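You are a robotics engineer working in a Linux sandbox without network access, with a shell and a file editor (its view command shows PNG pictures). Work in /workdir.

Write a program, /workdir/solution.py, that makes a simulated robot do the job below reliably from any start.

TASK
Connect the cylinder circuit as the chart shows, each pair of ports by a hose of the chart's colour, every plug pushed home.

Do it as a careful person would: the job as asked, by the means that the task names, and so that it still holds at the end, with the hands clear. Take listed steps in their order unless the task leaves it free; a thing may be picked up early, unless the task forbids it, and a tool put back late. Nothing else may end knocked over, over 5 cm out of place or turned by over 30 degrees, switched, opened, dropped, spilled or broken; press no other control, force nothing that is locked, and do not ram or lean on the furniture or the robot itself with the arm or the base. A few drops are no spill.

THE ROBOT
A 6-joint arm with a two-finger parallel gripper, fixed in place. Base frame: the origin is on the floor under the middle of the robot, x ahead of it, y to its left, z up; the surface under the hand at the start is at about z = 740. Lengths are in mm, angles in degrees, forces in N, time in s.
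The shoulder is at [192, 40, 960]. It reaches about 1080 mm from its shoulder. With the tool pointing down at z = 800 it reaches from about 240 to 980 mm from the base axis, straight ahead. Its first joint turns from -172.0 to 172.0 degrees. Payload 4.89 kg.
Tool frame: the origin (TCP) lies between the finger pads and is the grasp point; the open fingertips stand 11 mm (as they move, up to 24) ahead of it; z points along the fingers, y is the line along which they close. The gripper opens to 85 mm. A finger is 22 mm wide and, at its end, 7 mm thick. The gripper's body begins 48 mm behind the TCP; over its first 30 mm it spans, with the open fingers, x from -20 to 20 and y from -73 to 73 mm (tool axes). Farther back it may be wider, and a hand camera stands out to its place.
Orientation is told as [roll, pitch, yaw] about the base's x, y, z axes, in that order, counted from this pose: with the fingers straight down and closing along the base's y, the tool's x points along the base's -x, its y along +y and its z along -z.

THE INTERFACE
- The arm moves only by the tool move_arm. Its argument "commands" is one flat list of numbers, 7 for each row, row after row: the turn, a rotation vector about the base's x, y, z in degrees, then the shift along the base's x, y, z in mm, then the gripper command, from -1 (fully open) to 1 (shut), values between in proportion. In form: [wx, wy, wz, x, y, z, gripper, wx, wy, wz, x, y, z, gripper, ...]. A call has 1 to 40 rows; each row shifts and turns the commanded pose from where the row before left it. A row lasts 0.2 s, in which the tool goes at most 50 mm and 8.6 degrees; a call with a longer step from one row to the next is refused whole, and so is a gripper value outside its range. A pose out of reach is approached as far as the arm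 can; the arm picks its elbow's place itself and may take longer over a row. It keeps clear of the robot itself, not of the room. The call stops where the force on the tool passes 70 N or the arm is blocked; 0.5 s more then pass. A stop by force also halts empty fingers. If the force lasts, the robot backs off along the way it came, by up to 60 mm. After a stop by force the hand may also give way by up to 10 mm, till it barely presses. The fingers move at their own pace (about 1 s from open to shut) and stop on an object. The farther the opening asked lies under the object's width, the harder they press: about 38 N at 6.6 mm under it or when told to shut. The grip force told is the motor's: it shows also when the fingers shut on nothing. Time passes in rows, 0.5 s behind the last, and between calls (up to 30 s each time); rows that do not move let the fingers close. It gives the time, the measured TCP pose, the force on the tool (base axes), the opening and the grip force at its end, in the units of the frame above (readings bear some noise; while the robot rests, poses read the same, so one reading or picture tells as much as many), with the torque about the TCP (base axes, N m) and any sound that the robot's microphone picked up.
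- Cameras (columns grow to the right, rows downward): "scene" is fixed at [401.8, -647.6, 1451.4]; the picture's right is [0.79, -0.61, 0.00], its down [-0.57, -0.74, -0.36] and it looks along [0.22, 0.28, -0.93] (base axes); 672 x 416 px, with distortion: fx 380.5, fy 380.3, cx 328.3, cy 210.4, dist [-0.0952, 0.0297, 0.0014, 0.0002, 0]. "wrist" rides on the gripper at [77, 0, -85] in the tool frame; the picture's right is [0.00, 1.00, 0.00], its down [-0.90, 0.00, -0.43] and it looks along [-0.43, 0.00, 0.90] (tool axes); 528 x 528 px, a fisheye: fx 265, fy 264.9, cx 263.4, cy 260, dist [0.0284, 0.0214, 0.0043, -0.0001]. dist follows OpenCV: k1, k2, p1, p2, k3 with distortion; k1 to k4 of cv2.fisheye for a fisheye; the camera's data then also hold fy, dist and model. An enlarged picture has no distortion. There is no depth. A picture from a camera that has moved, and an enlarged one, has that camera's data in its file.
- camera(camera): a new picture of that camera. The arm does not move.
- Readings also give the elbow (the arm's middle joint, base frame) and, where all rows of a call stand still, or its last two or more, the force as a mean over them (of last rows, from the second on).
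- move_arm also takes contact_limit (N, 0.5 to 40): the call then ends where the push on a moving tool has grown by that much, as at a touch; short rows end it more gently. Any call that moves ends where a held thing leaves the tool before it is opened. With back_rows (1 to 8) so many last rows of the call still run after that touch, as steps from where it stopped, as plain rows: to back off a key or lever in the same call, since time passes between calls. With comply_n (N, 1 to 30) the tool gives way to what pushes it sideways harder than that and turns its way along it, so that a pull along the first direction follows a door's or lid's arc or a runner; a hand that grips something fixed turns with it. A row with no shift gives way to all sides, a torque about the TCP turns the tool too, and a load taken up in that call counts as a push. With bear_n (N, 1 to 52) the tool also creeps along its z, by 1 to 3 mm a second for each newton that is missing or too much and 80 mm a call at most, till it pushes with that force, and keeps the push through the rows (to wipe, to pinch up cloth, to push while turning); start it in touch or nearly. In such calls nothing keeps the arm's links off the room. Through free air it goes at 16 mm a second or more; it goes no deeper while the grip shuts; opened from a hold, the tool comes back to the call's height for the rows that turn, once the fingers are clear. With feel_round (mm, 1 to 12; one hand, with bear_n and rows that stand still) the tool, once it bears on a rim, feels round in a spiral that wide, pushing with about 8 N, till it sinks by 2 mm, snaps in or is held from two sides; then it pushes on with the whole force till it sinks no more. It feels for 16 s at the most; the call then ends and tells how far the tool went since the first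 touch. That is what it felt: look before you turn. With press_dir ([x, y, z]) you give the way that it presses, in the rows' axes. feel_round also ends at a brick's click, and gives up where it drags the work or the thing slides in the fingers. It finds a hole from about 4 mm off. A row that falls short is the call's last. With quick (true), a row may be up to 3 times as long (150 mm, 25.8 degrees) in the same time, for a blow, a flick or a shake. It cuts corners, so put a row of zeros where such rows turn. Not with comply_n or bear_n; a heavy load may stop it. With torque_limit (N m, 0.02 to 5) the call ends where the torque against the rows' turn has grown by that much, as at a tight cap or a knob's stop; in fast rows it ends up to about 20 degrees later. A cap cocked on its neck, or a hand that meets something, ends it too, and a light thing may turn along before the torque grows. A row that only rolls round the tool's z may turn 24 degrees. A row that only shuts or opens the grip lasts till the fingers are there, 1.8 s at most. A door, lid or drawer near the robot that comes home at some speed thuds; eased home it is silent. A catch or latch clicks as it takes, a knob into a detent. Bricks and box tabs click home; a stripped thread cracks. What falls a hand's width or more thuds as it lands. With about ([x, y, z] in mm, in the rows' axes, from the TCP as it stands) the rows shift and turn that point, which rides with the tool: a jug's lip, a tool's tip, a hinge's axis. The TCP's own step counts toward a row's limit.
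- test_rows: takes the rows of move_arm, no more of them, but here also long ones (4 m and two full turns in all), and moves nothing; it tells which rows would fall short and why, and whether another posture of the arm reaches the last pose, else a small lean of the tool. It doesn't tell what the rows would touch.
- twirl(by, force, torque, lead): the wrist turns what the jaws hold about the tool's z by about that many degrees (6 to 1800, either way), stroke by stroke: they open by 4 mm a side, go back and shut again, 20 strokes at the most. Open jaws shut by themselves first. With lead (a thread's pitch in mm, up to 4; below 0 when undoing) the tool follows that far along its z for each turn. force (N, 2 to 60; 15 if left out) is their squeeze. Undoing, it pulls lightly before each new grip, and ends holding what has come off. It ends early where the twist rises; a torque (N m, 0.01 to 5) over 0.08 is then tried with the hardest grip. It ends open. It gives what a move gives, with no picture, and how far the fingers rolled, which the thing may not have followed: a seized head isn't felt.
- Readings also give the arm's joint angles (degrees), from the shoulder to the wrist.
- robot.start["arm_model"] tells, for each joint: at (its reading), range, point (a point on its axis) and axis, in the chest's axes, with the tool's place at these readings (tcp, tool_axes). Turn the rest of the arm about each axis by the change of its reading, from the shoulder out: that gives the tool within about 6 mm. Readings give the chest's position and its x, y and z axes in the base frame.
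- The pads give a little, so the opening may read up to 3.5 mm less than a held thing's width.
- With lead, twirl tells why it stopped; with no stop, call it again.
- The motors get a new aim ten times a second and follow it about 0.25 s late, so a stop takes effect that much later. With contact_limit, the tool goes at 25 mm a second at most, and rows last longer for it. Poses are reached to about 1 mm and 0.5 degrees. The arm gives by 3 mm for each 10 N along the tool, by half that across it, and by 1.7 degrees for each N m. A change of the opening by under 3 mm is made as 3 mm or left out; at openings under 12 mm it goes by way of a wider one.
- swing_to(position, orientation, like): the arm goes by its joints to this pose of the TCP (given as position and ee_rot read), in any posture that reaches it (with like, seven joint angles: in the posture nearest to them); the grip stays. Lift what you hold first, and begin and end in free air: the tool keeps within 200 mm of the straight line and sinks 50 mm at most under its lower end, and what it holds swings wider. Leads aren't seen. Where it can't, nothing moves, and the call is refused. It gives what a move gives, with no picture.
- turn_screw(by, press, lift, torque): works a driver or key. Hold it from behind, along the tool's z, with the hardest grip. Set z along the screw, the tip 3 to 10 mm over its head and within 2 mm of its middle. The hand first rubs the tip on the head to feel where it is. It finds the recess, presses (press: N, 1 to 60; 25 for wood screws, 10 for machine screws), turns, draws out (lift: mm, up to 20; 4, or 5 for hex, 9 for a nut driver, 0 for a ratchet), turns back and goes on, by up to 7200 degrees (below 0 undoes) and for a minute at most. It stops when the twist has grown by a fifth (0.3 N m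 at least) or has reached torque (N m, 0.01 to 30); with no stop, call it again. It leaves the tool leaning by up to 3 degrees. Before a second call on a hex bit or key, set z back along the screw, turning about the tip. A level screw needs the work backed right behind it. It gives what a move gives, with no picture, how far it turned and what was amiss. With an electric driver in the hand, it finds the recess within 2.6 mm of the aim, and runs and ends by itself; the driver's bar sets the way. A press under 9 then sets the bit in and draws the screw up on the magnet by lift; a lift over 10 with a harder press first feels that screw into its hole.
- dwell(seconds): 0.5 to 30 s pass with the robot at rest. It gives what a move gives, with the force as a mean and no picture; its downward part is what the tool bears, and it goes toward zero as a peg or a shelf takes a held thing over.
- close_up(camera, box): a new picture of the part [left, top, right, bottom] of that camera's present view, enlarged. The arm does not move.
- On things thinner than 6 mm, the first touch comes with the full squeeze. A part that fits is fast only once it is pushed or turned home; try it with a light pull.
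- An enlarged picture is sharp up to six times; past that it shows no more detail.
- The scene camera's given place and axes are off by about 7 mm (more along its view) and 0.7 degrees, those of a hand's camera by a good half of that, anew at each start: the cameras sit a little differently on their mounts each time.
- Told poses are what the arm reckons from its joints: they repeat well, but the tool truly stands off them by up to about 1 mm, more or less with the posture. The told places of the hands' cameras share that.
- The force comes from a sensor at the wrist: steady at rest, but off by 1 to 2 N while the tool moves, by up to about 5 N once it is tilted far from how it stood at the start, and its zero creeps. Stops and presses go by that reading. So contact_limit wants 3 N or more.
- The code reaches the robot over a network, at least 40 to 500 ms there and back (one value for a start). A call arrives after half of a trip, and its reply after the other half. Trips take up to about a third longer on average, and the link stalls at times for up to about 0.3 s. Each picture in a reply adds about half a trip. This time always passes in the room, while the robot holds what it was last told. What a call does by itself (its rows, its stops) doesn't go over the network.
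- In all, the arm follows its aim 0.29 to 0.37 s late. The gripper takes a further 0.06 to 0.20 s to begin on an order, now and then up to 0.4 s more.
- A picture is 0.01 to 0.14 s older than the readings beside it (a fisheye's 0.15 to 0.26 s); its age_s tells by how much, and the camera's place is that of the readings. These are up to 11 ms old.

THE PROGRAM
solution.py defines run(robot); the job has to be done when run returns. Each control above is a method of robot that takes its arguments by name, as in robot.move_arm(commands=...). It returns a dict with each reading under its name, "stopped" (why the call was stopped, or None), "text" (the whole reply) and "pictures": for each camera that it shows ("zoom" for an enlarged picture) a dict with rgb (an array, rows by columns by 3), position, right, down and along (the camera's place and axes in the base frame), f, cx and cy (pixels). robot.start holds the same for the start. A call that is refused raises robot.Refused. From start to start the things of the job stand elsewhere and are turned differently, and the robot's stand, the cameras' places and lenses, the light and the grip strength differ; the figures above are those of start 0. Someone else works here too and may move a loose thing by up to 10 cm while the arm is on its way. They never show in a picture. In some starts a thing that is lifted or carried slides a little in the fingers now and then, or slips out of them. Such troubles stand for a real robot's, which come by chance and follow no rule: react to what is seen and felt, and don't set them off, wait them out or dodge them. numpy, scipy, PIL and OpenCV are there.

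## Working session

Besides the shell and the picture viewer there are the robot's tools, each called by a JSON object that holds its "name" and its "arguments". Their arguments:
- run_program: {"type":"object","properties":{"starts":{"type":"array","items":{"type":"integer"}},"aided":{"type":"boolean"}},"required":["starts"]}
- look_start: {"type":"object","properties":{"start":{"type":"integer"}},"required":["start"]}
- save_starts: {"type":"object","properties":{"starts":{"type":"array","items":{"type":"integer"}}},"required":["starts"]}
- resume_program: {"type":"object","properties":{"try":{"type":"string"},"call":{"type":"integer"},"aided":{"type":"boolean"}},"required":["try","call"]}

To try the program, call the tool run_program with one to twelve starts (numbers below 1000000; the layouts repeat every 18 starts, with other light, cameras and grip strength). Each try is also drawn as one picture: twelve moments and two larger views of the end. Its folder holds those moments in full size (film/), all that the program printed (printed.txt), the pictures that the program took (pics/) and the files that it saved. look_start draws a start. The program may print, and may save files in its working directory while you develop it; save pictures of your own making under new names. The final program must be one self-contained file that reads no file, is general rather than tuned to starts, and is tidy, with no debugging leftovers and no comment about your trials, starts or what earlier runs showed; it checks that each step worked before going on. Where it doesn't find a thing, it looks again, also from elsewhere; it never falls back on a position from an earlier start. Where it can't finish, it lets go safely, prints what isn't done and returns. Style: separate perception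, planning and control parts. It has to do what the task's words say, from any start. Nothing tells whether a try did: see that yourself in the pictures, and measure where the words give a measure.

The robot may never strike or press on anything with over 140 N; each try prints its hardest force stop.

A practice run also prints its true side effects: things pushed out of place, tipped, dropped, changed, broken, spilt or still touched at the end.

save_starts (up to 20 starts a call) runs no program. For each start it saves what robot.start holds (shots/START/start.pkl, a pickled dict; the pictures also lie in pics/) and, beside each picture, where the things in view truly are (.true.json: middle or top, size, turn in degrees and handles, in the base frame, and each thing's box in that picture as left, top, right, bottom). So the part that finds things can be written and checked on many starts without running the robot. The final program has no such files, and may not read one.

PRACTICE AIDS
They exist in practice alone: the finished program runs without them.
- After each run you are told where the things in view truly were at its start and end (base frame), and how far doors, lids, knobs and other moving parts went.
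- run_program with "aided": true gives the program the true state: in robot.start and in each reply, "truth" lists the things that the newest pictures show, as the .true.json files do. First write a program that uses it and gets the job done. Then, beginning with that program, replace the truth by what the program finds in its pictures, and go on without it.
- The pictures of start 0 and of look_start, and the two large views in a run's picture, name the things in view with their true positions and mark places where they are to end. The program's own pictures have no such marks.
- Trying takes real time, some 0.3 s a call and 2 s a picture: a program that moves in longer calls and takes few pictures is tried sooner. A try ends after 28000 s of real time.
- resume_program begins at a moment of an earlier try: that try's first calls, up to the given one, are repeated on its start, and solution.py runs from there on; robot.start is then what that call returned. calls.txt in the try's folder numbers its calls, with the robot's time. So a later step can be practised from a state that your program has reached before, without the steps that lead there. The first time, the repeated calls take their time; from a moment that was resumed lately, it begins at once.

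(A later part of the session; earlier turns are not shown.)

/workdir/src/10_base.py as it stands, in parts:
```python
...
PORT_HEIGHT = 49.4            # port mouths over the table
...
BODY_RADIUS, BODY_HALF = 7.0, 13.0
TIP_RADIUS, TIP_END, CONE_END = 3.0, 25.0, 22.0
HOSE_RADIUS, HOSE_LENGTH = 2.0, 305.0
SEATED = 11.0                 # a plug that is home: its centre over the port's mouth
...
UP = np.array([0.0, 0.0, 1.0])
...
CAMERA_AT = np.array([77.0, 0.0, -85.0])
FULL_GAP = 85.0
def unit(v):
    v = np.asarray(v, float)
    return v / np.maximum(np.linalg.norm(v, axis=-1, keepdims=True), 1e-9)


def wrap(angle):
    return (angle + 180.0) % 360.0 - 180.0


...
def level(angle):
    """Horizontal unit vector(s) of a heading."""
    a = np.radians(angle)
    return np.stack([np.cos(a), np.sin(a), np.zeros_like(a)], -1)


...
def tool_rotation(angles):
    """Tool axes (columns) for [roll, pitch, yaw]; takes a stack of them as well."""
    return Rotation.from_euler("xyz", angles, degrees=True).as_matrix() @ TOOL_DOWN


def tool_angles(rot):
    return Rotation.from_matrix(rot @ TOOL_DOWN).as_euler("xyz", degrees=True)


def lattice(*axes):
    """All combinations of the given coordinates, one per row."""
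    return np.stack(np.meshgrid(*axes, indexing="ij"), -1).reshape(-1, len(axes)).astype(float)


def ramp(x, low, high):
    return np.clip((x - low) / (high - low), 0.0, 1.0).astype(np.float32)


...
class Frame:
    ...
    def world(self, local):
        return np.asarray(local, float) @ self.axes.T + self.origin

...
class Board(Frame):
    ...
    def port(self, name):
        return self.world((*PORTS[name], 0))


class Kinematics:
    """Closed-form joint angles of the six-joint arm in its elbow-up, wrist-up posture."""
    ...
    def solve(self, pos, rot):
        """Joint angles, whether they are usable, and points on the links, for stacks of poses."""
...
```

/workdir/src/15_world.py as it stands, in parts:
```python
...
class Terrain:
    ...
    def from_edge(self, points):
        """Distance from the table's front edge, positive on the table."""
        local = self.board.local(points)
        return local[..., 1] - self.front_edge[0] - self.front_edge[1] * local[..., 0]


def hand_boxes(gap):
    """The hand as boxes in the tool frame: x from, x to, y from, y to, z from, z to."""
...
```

View /workdir/dev/o.png

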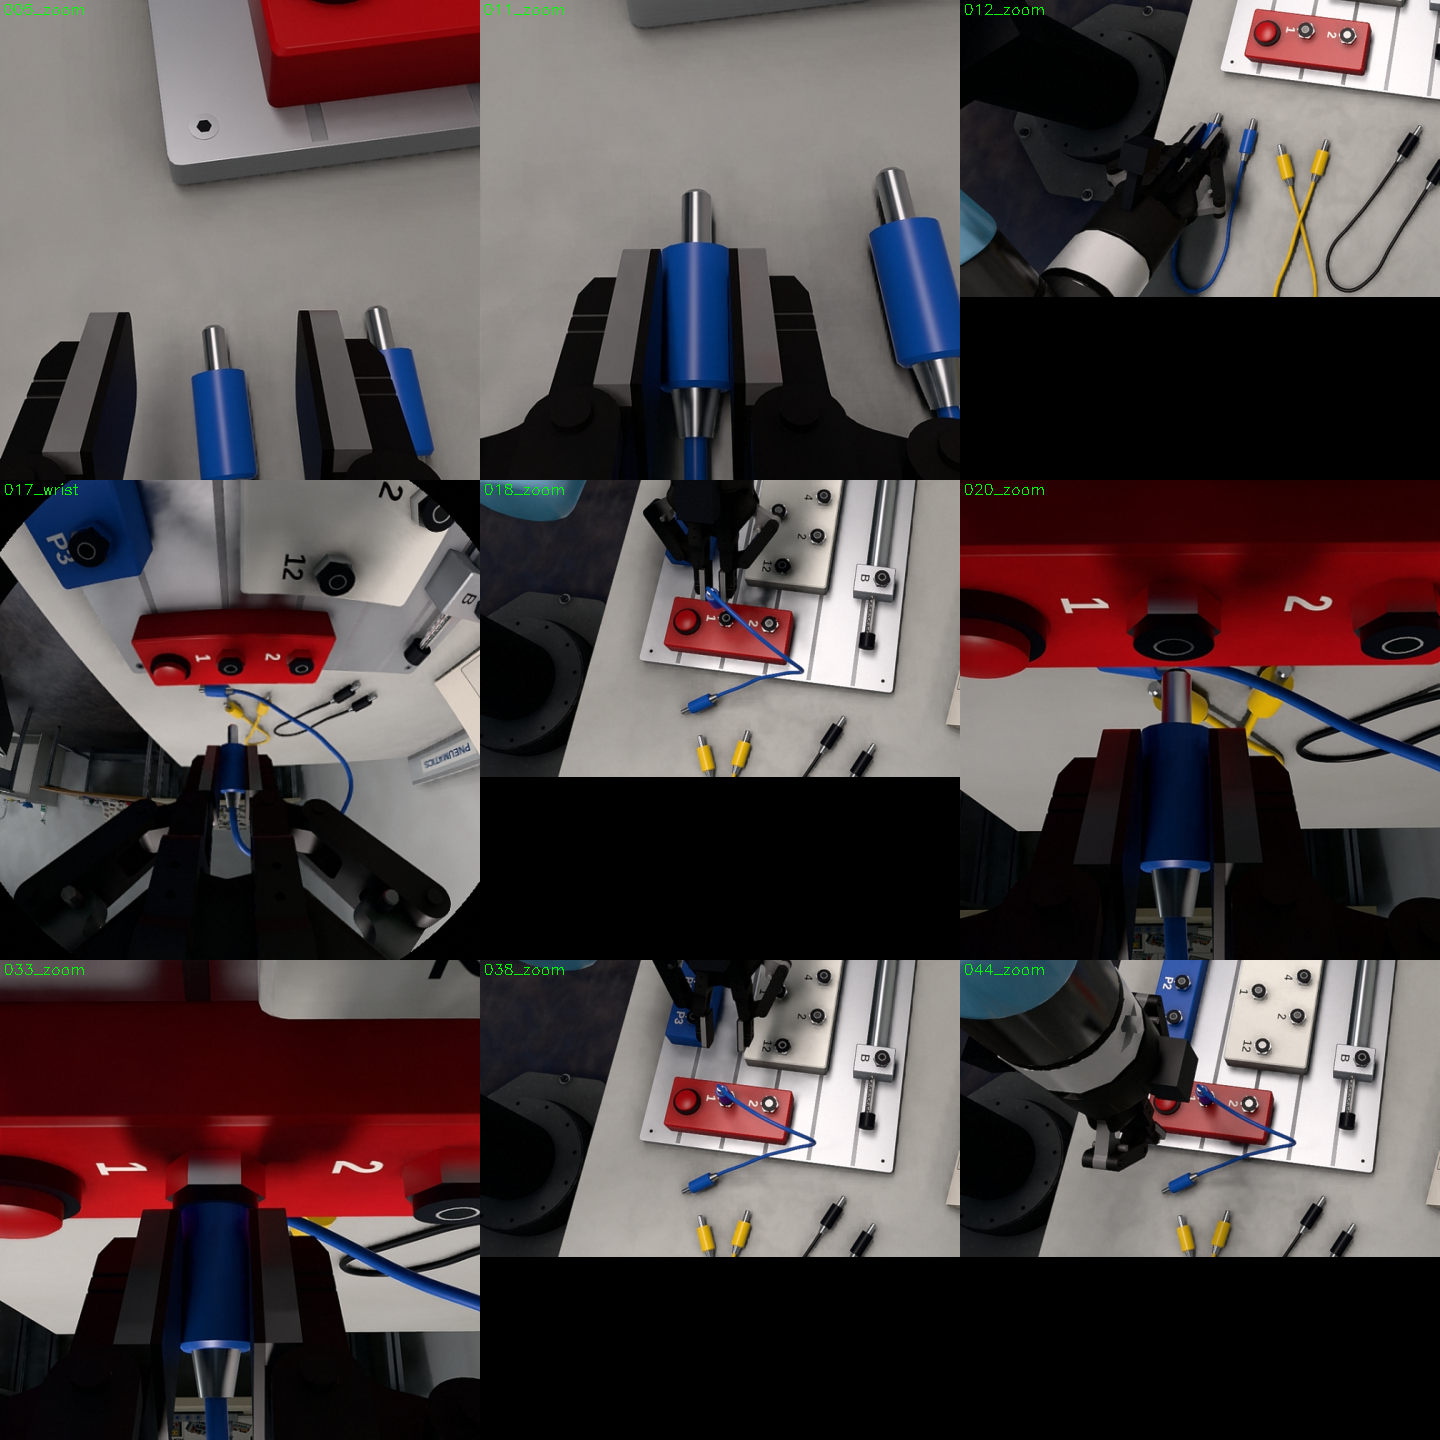

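```bash
cd /workdir && cat > src/30_plan.py <<'EOF'


# =============================================================================
# Planning
# =============================================================================

LOOK = unit([-0.17, 0.0, 1.0])    # the camera's ray that the fingers leave free, in the tool frame
PAD_HALF, PAD_END = 11.0, 24.0
APPROACH, HOVER, RETREAT = 35.0, 40.0, 45.0
RELEASE_GAP = 24.0
TETHER = 265.0                    # how far a plug may go from the other end of its hose


def hold_rotation(axis, side, lean):
    """Tool axes with the fingers at `lean` to a plug's axis and the hand on the given side of it."""
    c, s = np.cos(np.radians(lean))[..., None], np.sin(np.radians(lean))[..., None]
    x, z = s * axis + c * side, c * axis - s * side
    return np.stack([x, np.cross(z, x), z], -1)


@dataclass
class Hold:
    """How a plug sits between the pads: its centre in the tool frame and its angle to the fingers."""
    centre: np.ndarray
    lean: float
    backwards: bool = False       # the camera is on the hose's side

    @classmethod
    def planned(cls, lean, depth, backwards=False):
        """The pads' lowest corner `depth` under the plug's axis, and their edge clear of a port's collar."""
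        acute = np.radians(min(lean, 180 - lean, 89))
        if lean <= 55:
            along = min(-1.0, SEATED - 2 - (depth + 7.8) * np.tan(acute))
        else:
            behind = depth / np.tan(acute)
            along = (behind - min(depth * np.tan(acute), 2 * PAD_HALF / np.sin(acute) - behind)) / 2
        sign = 1 if lean <= 90 else -1
        hold = cls(np.array([-sign * PAD_HALF, 0, PAD_END]), lean, backwards)
        hold.centre += depth * hold.side - sign * along * hold.forward
        return hold

    @property
    def forward(self):
        return np.array([np.sin(np.radians(self.lean)), 0, np.cos(np.radians(self.lean))])

    @property
    def side(self):
        return np.cross((0, 1, 0), self.forward)

    @property
    def axis(self):
        return -self.forward if self.backwards else self.forward

    @property
    def tip(self):
        return self.centre + TIP_END * self.axis

    def pose(self, centre, axis, side):
        """The tool pose(s) that put the held plug at a place."""
        rot = hold_rotation(-axis if self.backwards else axis, side, np.asarray(self.lean))
        return centre - rot @ self.centre, rot


@dataclass
class Grasp:
    cost: float
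    hold: Hold
    pos: np.ndarray
    rot: np.ndarray
    gap: float

    @property
    def above(self):
        return self.pos + APPROACH * self.rot @ self.hold.side


class Hand:
    """The hand's shape at one opening, as points on its outside and as boxes."""

    def __init__(self, gap):
        boxes = hand_boxes(gap)
        fine = [0, 1, 4, 5]
        camera = (63, 101, -16, 16, -114, -79)
        drum = np.concatenate([level(np.arange(0, 360, 20.0)) * 40 + z * UP for z in range(-97, -200, -17)])
        self.fingers = np.concatenate([self.edges(box, 4) for box in boxes[fine]])
        self.body = np.concatenate([drum] + [self.edges(box, 12) for box in (*np.delete(boxes, fine, 0), camera)])
        self.boxes = np.vstack([boxes, camera, (-38, 38, -38, 38, -200, -97)])

    @staticmethod
    def edges(box, step):
        limits = np.reshape(box, (3, 2))
        points = lattice(*(np.linspace(low, high, int((high - low) / step) + 2) for low, high in limits))
        return points[np.isclose(points[..., None], limits).any(2).sum(1) >= 2]


def place(points, pos, rot):
    """Tool-frame points in the base frame, for a stack of poses."""
    return points @ np.swapaxes(rot, -1, -2) + pos[..., None, :]


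def clutter_of(plugs, but=None):
    """Hoses and loose plugs as rows of x, y, z, radius. The hose right behind plug `but` is left out."""
    rows = [np.zeros((0, 4))]
    for plug in plugs:
        if plug.hose is not None and len(plug.hose):
            hose = plug.hose
            if but is not None and but in (plug, plug.partner):
                hose = hose[np.linalg.norm(hose - but.centre, axis=1) > 45]
            rows.append(np.c_[hose, np.full(len(hose), HOSE_RADIUS)])
        if plug is not but and plug.port is None:
            rows.append(np.c_[plug.at(np.arange(-15, 21, 2.5)), np.full(15, BODY_RADIUS)])
    rows = np.concatenate(rows)
    return rows[np.unique(np.rint(rows / (4, 4, 4, 1)), axis=0, return_index=True)[1]]


class Planner:
    def __init__(self, kinematics, terrain):
        self.kinematics, self.terrain = kinematics, terrain
        self.hands = {}
        self.rng = np.random.default_rng(1)

    def hand(self, gap):
        gap = round(gap)
        if gap not in self.hands:
            self.hands[gap] = Hand(gap)
        return self.hands[gap]

    def room(self, pos, rot, gap):
        """By how much the hand and the wrist clear the rigid things; negative if out of reach."""
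        _, ok, links = self.kinematics.solve(pos, rot)
        hand, room = self.hand(gap), np.full(len(pos), -np.inf)
        if ok.any():
            parts = ((place(hand.fingers, pos[ok], rot[ok]), 1.5, 0), (place(hand.body, pos[ok], rot[ok]), 7, 5),
                     (links[ok], 55, 62))
            room[ok] = np.min([(points[..., 2] - self.terrain.height(points, margin)).min(1) - keep
                               for points, margin, keep in parts], 0)
        return room

    def snags(self, pos, rot, gap, clutter):
        """How many points of the clutter lie in the hand: in the fingers, and in the rest of it."""
        boxes, counts = self.hand(gap).boxes, np.zeros((len(pos), 2))
        for i, (p, r) in enumerate(zip(pos, rot)):
            near = clutter[np.linalg.norm(clutter[:, :3] - p, axis=1) < 200]
            local, radius = ((near[:, :3] - p) @ r)[:, None], near[:, 3:, None] + 1.5
            inside = np.all((local > boxes[:, ::2] - radius) & (local < boxes[:, 1::2] + radius), 2)
            counts[i] = inside[:, [0, 1, 4, 5]].any(1).sum(), inside.any(1).sum()
        return counts - counts[:, :1] * (0, 1)

    def viewpoints(self, target, wishes, distance, now):
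        """Tool poses that see a target from well-spread directions near the wished rays."""
        tilt, bearing, yaw, near = lattice(np.arange(0, 56, 11), np.arange(0, 360, 20), np.arange(0, 360, 30),
                                           (1.0, 0.8, 0.65)).T
        rays = level(bearing) * np.sin(np.radians(tilt))[:, None] - np.outer(np.cos(np.radians(tilt)), UP)
        rot = tool_rotation(np.outer(yaw, UP))
        axes = np.cross(rot @ LOOK, rays)
        angles = np.arccos(np.clip(np.sum(rot @ LOOK * rays, 1, keepdims=True), -1, 1))
        rot = Rotation.from_rotvec(unit(axes) * angles).as_matrix() @ rot
        pos = target - rays * (distance * near)[:, None] - rot @ CAMERA_AT
        joints, ok, _ = self.kinematics.solve(pos, rot)
        sight = target - rays[:, None] * np.arange(14, 200, 4.0)[:, None]
        ok &= pos[:, 2] > self.terrain.board.table + 190
        hidden = np.any(sight[..., 2] < self.terrain.height(sight, 3), 1)
        cost = np.where(ok, 6 * (1 - near) + 6 * hidden, np.inf)
        last, poses = self.kinematics.solve(*now)[0], []
        for wish in wishes:
            total = cost + np.degrees(np.arccos(np.clip(rays @ unit(wish), -1, 1))) / 8
            total += np.abs(joints - last).sum(1) / 150 + np.abs(joints[:, 5]) / 200
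            order = np.argsort(total)[:60]
            order = order[np.isfinite(total[order]) & (self.room(pos[order], rot[order], FULL_GAP) > 15)]
            if len(order):
                poses.append((pos[order[0]], rot[order[0]]))
                last = joints[order[0]]
                cost = cost + 8 * ramp(rays @ rays[order[0]], np.cos(np.radians(30)), np.cos(np.radians(15)))
        return poses

    def grasps(self, plug, holds, clutter):
        """The best way to take a plug in each of the holds that allows one."""
        top = unit(UP - plug.axis * plug.axis[2] + (1e-3, 0, 0))
        top = unit(top - plug.axis * (top @ plug.axis))
        rolls = np.array([0, 7, 14, 25, 40, 60, 80, 100, 125, 150, 175])
        roll, skew = lattice(np.r_[rolls, -rolls[1:]], (0, -8, 8, -16, 16)).T
        sides = np.outer(np.cos(np.radians(roll)), top) + np.outer(np.sin(np.radians(roll)), np.cross(plug.axis, top))
        axes = (np.outer(np.cos(np.radians(skew)), plug.axis)
                + np.sin(np.radians(skew))[:, None] * np.cross(sides, plug.axis))
        found = []
        for hold, extra in holds:
            pos, rot = hold.pose(plug.centre, axes, sides)
            options = []
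            for gap, price in ((27, 0.0), (21, 1.5)):
                room = np.minimum(self.room(pos, rot, gap), self.room(pos + APPROACH * sides, rot, gap))
                fit = np.flatnonzero((room > -0.5) & (np.abs(skew) < 2 * (gap - 18)))
                snags = sum(self.snags(pos[fit] + lift * sides[fit], rot[fit], gap, clutter) for lift in (0, 15))
                snags[:, 0] += self.snags(pos[fit], rot[fit], 16, clutter)[:, 0]
                cost = (extra + price + np.abs(skew[fit]) / 4 + 3 * (top[2] - sides[fit, 2])
                        + np.abs(roll[fit]) / 15 * top[2] ** 2 + snags @ (0.5, 0.06))
                options += [Grasp(c, hold, pos[i], rot[i], gap) for c, i in zip(cost, fit)]
            found += sorted(options, key=lambda grasp: grasp.cost)[:2]
        return sorted(found, key=lambda grasp: grasp.cost)

    def insertions(self, hold, port, tether, clutter):
        """Tool poses with the held plug home in a port, as (cost, position, axes), cheapest first."""
        mouth = self.terrain.board.port(port)
        sides = level(np.arange(0, 360, 10.0))
        pos, rot = hold.pose(mouth + SEATED * UP, -UP, sides)
        stations = (pos + 2 * UP, pos + (HOVER + 14) * UP, pos - RETREAT * rot[..., 2])
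        room = np.min([self.room(p, rot, RELEASE_GAP) for p in stations], 0)
        joints = self.kinematics.solve(pos, rot)[0]
        wrapped = np.degrees(np.arccos(np.clip(-sides @ unit((tether - mouth) * (1, 1, 0)), -1, 1)))
        snags = sum(self.snags(p, rot, RELEASE_GAP, clutter) for p in stations[:2])
        cost = 2 * (wrapped / 100) ** 3 + snags @ (0.2, 0.15) + 2 * ramp(np.abs(joints[:, 5]), 150, 170)
        return [(cost[i], pos[i], rot[i]) for i in np.argsort(cost) if room[i] > -1]

    def transfer(self, plug, port, tether, clutter, daring=0.0):
        """The best grasp from which the plug can go straight into the port, or None."""
        holds = [(Hold.planned(lean, depth), abs(lean - 38) / 10 + (6 - depth) * 1.2)
                 for lean in (30, 35, 40, 45, 50) for depth in (6.0, 4.5)]
        ends = {id(hold): self.insertions(hold, port, tether, clutter)[:4] for hold, _ in holds}
        options = [(grasp.cost + cost + daring * self.rng.random(), grasp, pos, rot)
                   for grasp in self.grasps(plug, holds, clutter) for cost, pos, rot in ends[id(grasp.hold)]]
        for _, grasp, pos, rot in sorted(options, key=lambda option: option[0])[:12]:
            if self.carry((grasp.above, grasp.rot), (pos + (HOVER + 14) * UP, rot), grasp.hold, tether, clutter):
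                return grasp
        return None

    def resting_places(self, hold, plug, tether, clutter):
        """Tool poses that lay the held plug where a leaning grasp can take it, as (cost, position, axes)."""
        board = self.terrain.board
        u, v, bearing = lattice(np.arange(-380, 381, 20), np.arange(-160, 200, 20), np.arange(0, 360, 20)).T
        centres, axes = board.world(np.stack([u, v, 0 * u + BODY_RADIUS + 1.5 - PORT_HEIGHT], 1)), level(bearing)
        away = np.linalg.norm(centres - tether, axis=1)
        ok = (self.terrain.height(centres, 40) < board.table + 1) & (self.terrain.from_edge(centres) > 70)
        ok &= (away < TETHER - 15) & (away > 50)
        centres, axes, bearing = centres[ok], axes[ok], bearing[ok]
        pos, rot = hold.pose(centres, axes, UP)
        cost = np.linalg.norm(centres - plug.centre, axis=1) / 60 + 1 - axes @ plug.axis
        cost += 1 - np.sum(axes * unit(centres - tether), 1)
        if len(clutter):
            cost += 5 * ramp(cKDTree(clutter[:, :3]).query(centres)[0], 45, 15)
        regrasp = Hold.planned(45, 6.0)
        for swing, shift in ((0, 0), (-25, 20), (25, 20), (-50, 0), (50, 0)):
            outward = unit((centres - self.kinematics.base) * (1, 1, 0))
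            ok = self.kinematics.solve(*regrasp.pose(centres + shift * outward, level(bearing + swing), UP))[1]
            cost += np.where(ok, 0, 30 if swing == 0 else 100 / abs(swing))
        cost[~self.kinematics.solve(pos, rot)[1]] = np.inf
        order = np.argsort(cost)[:150]
        pos, rot, cost = pos[order], rot[order], cost[order]
        room = np.minimum(self.room(pos, rot, RELEASE_GAP), self.room(pos + APPROACH * UP, rot, RELEASE_GAP))
        return [(cost[i], pos[i], rot[i]) for i in np.flatnonzero(room > 0)]

    def relocation(self, plug, tether, clutter, daring=0.0):
        """The best grasp for only laying the plug somewhere handier, or None."""
        holds = [(Hold.planned(lean, depth, backwards), abs(lean - 80) / 40 + (6 - depth) * 0.8)
                 for lean in range(30, 131, 20) for depth in (6.0, 4.0) for backwards in (False, True)]
        options = []
        for grasp in self.grasps(plug, holds, clutter)[:16]:
            options += [(grasp.cost + cost + daring * self.rng.random(), grasp, pos, rot)
                        for cost, pos, rot in self.resting_places(grasp.hold, plug, tether, clutter)[:2]]
        for _, grasp, pos, rot in sorted(options, key=lambda option: option[0])[:12]:
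            if self.carry((grasp.above, grasp.rot), (pos + APPROACH * UP, rot), grasp.hold, tether, clutter):
                return grasp
        return None

    def paths(self, start, goal, about, heights, step, spin):
        """Paths that take the tool's point `about` up, across and down, as positions and axes."""
        (p0, r0), (p1, r1) = start, goal
        p0, p1 = p0 + r0 @ about, p1 + r1 @ about
        a0, a1 = tool_angles(r0), tool_angles(r1)
        change = wrap(a1 - a0)
        joints = self.kinematics.solve(np.array([start[0], goal[0]]), np.array([r0, r1]))[0]
        expected = np.diff(joints[:, 0] + JOINT6_YAW * joints[:, 5])[0]
        change[2] += 360 * np.rint((expected - change[2]) / 360)
        for pull, height in itertools.product((0, 70, -70, 140, 220), heights):
            ends = []
            for p, r in ((p0, r0), (p1, r1)):
                column = p + np.outer(np.linspace(0, max(height - p[2], 0), 12), UP)
                ok = self.kinematics.solve(column + 8 * UP - r @ about, np.tile(r, (12, 1, 1)))[1]
                ends.append(column[max(np.cumprod(ok).sum() - 1, 0)])
            via = (ends[0] + ends[1]) / 2
            via = via + max(height - via[2], 0) * UP - pull * unit((via - self.kinematics.base) * (1, 1, 0))
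            corners = np.array([p0, ends[0], via, ends[1], p1])
            shares = np.array([0, 0, 0.5, 1, 1])
            effort = np.maximum(np.linalg.norm(np.diff(corners, axis=0), axis=1) / step,
                                np.diff(shares) * np.linalg.norm(change) / spin)
            knots = np.r_[0, np.cumsum(np.ceil(effort))] + np.arange(5) * 1e-6
            ticks = np.arange(1, max(knots[-1], 1.5))
            rot = tool_rotation(a0 + np.outer(np.interp(ticks, knots, shares), change))
            yield np.stack([np.interp(ticks, knots, c) for c in corners.T], 1) - rot @ about, rot

    def passable(self, pos, rot, gap):
        joints, ok, _ = self.kinematics.solve(pos, rot)
        return ok.all() and np.all(np.abs(np.diff(joints, axis=0)) < 35) and self.room(pos, rot, gap).min() > 0

    def travel(self, start, goal, gap):
        """A path for the empty hand over the hoses, or None."""
        heights = self.terrain.board.table + np.array([200, 270, 350, 150])
        return next((path for path in self.paths(start, goal, np.zeros(3), heights, 42, 7.5)
                     if self.passable(*path, gap)), None)

    def carry(self, start, goal, hold, tether, clutter):
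        """A path for a held plug that neither pulls on its hose nor ploughs through others, or None."""
        heights = self.terrain.board.table + np.array([60, 115, 150, 185])
        best, least = None, np.inf
        for count, (pos, rot) in enumerate(self.paths(start, goal, hold.centre, heights, 14, 5)):
            if best is not None and count % len(heights) == 0:
                break
            plug = place(hold.centre + np.outer((-CONE_END, 0, TIP_END), hold.axis), pos, rot)
            low = (plug[..., 2] - self.terrain.height(plug, 14)).min(1)
            if not self.passable(pos, rot, 14) or low.min() < min(12, low[0] - 1, low[-1] - 1):
                continue
            reach = np.linalg.norm(plug[:, 0] - tether, axis=1)
            cost = max(reach.max() - max(TETHER - 25, reach[0], reach[-1]), 0) / 4 + len(pos) / 30
            cost += (self.snags(pos[::2], rot[::2], 14, clutter) @ (0.1, 0.05)).sum()
            if cost < least:
                best, least = (pos, rot), cost
        return best
EOF
cat > /tmp/t.py <<'EOF'
exec(open('/workdir/dev/lib.py').read())
st=pickle.load(open('/workdir/shots/0/start.pkl','rb'))
K=Kinematics(st); print(K.base,K.upper,K.fore,K.offset,K.link,K.tool,K.limits)
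for y in (0,30): print(K.solve(np.array([500,-300,900.]),tool_rotation([0,0,y]))[0])
for s in range(18):
    st=pickle.load(open(f'/workdir/shots/{s}/start.pkl','rb')); w=st['pictures']['wrist']
    R=tool_rotation(st['ee_rot']); print(s,st['position'],st['ee_rot'],((np.array(w['position'])-st['position'])@R).round(1),(np.array(w['along'])@R).round(2),round(w['f']),np.round(st['joint angles']), Kinematics(st).base.round())
print(st.keys())
EOF
python3 /tmp/t.py; ls shots/0 shots/0/pics; head -c 700 shots/0/pics/000_scene.true.json
```

```text
[6.000e+01 1.000e-01 9.599e+02] 424.9598263395498 391.95619601532945 134.01534 99.96149 242.00668 [[-170.  170.]
 [ -95.  112.]
 [   2.  164.]
 [ -66.  273.]
 [-170.  170.]
 [-175.  175.]]
[-48.86951474  13.46738164 112.67400854 126.14139018  90.
 -48.86951474]
[-48.86951474  13.46738164 112.67400854 126.14139018  90.
 -78.86951474]
0 [319.1, -394.2, 1083.0] [0.0, 0.0, 0.0] [ 76.7   0.2 -85.5] [-0.43  0.    0.9 ] 265 [-73.  -5.   0. 103.  99.  90. -73.] [ 60.   0. 960.]
1 [304.5, -435.9, 1058.0] [0.0, 0.0, 0.1] [ 76.8  -0.7 -85.8] [-0.43  0.    0.9 ] 265 [-76.  -0.   0. 103. 102.  90. -76.] [ 60.   0. 960.]
2 [244.5, -377.8, 1052.9] [0.0, 0.0, 0.0] [ 76.8   0.8 -86.1] [-0.43  0.    0.9 ] 265 [-83. -12.   0. 114. 102.  90. -82.] [ 60.   0. 960.]
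3 [481.4, -261.7, 1063.0] [0.0, 0.0, 0.0] [ 77.2   0.5 -86. ] [-0.43  0.    0.9 ] 265 [-48.  -1.   0. 103. 102.  90. -48.] [ 60.   0. 960.]
4 [511.1, -67.1, 1060.6] [0.0, -0.1, 0.0] [ 76.7  -0.4 -85.6] [-0.43 -0.    0.9 ] 265 [-26.  -6.   0. 108. 102.  90. -26.] [ 60.  -0. 960.]
5 [623.9, 71.2, 1020.6] [0.0, 0.0, 0.0] [ 75.9   0.3 -86.1] [-0.43 -0.    0.9 ] 265 [ -6.  10.   0.  96. 107.  90.  -6.] [ 60.   0. 960.]
6 [498.0, -145.7, 1073.8] [-0.1, 0.0, 0.0] [ 77.4  -0.4 -85.8] [-0.43 -0.    0.9 ] 265 [-35.  -6.   0. 106. 100.  90. -35.] [ 60.   0. 960.]
7 [607.7, 11.1, 1078.0] [0.0, 0.0, 0.1] [ 77.4  -0.7 -85.5] [-0.43 -0.    0.9 ] 265 [-13.   6.   0.  93.  99.  90. -13.] [ 60.   0. 960.]
8 [355.7, -309.0, 1025.3] [0.0, 0.0, 0.0] [ 77.1  -0.8 -86.1] [-0.43  0.    0.9 ] 265 [-64.  -9.   0. 116. 106.  90. -64.] [ 60.  -0. 960.]
9 [563.0, -115.9, 1032.4] [0.0, 0.0, 0.0] [ 76.6   0.5 -86.3] [-0.43 -0.    0.9 ] 265 [-28.   3.   0. 103. 106.  90. -28.] [ 60.   0. 960.]
10 [592.0, -151.2, 1028.1] [0.0, 0.0, 0.1] [ 76.8  -0.8 -86. ] [-0.43 -0.    0.9 ] 265 [-30.   8.   0.  98. 106.  90. -30.] [ 60.  -0. 960.]
11 [186.6, -444.0, 1084.3] [-0.1, 0.0, 0.1] [ 77.3  -0.3 -85.9] [-0.43  0.    0.9 ] 265 [-91.  -6.   0. 105.  98.  90. -91.] [ 60.  -0. 960.]
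12 [540.2, 148.8, 1071.4] [0.1, 0.0, 0.0] [ 77.    0.3 -85.5] [-0.43  0.    0.9 ] 265 [  2.  -0.   0. 101. 100.  90.   2.] [ 60.   0. 960.]
13 [559.2, -35.2, 1078.5] [0.0, -0.1, 0.1] [ 76.5  -0.6 -85.2] [-0.43 -0.    0.9 ] 265 [-20.  -1.   0. 100. 100.  90. -20.] [ 60.   0. 960.]
14 [491.4, -358.5, 1049.8] [0.0, -0.1, 0.0] [ 76.7   0.8 -85.5] [-0.43  0.    0.9 ] 265 [-54.   8.   0.  95. 103.  90. -54.] [ 60.  -0. 960.]
15 [502.3, -253.3, 1024.7] [-0.1, 0.1, 0.1] [ 77.3  -0.  -85.6] [-0.43 -0.    0.9 ] 265 [-45.   2.   0. 105. 108.  90. -45.] [ 60.  -0. 960.]
16 [287.9, -344.9, 1035.0] [0.0, 0.0, 0.0] [ 76.5  -0.8 -86. ] [-0.43  0.    0.9 ] 265 [-75. -12.   0. 116. 104.  90. -75.] [ 60.  -0. 960.]
17 [216.1, -487.8, 1078.8] [0.0, 0.0, 0.0] [ 76.    0.  -85.8] [-0.43 -0.    0.9 ] 265 [-87.   1.   0.  98.  99.  90. -87.] [ 60.  -0. 960.]
dict_keys(['stopped', 'text', 't', 'position', 'ee_rot', 'wrist_force', 'wrist_torque', 'finger_gap', 'finger_force', 'joint angles', 'elbow', 'chest position', 'chest axes', 'pictures', 'arm_model'])
shots/0:
pics
start.pkl

shots/0/pics:
000_scene.json
000_scene.png
000_scene.true.json
000_wrist.json
000_wrist.png
000_wrist.true.json
{"time_s": 0.0, "things": [{"name": "blue hose", "centre": [753.0, 5.0, 743.0], "corners": [[802.0, 48.0, 742.0], [676.0, -9.0, 747.0], [696.0, -49.0, 747.0], [815.0, 18.0, 742.0]], "top_z": 747.0, "box": [258, 10, 300, 52]}, {"name": "blue hose plug", "centre": [657.0, -19.0, 747.0], "size": [14.0, 14.0, 47.0], "yaw": -60.0, "tilt": 90, "foot_top_z": [740.0, 754.0], "box": [247, 45, 259, 61]}, {"name": "blue hose plug", "centre": [676.0, -58.0, 747.0], "size": [14.0, 14.0, 47.0], "yaw": 116.0, "tilt": 90, "foot_top_z": [740.0, 754.0], "box": [263, 51, 275, 67]}, {"name": "yellow hose", "centre": [761.0, -62.0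, 743.0], "corners": [[812.0, -35.0, 742.0], [789.0, -10.0, 742.0], [692.0, -100.0,
```

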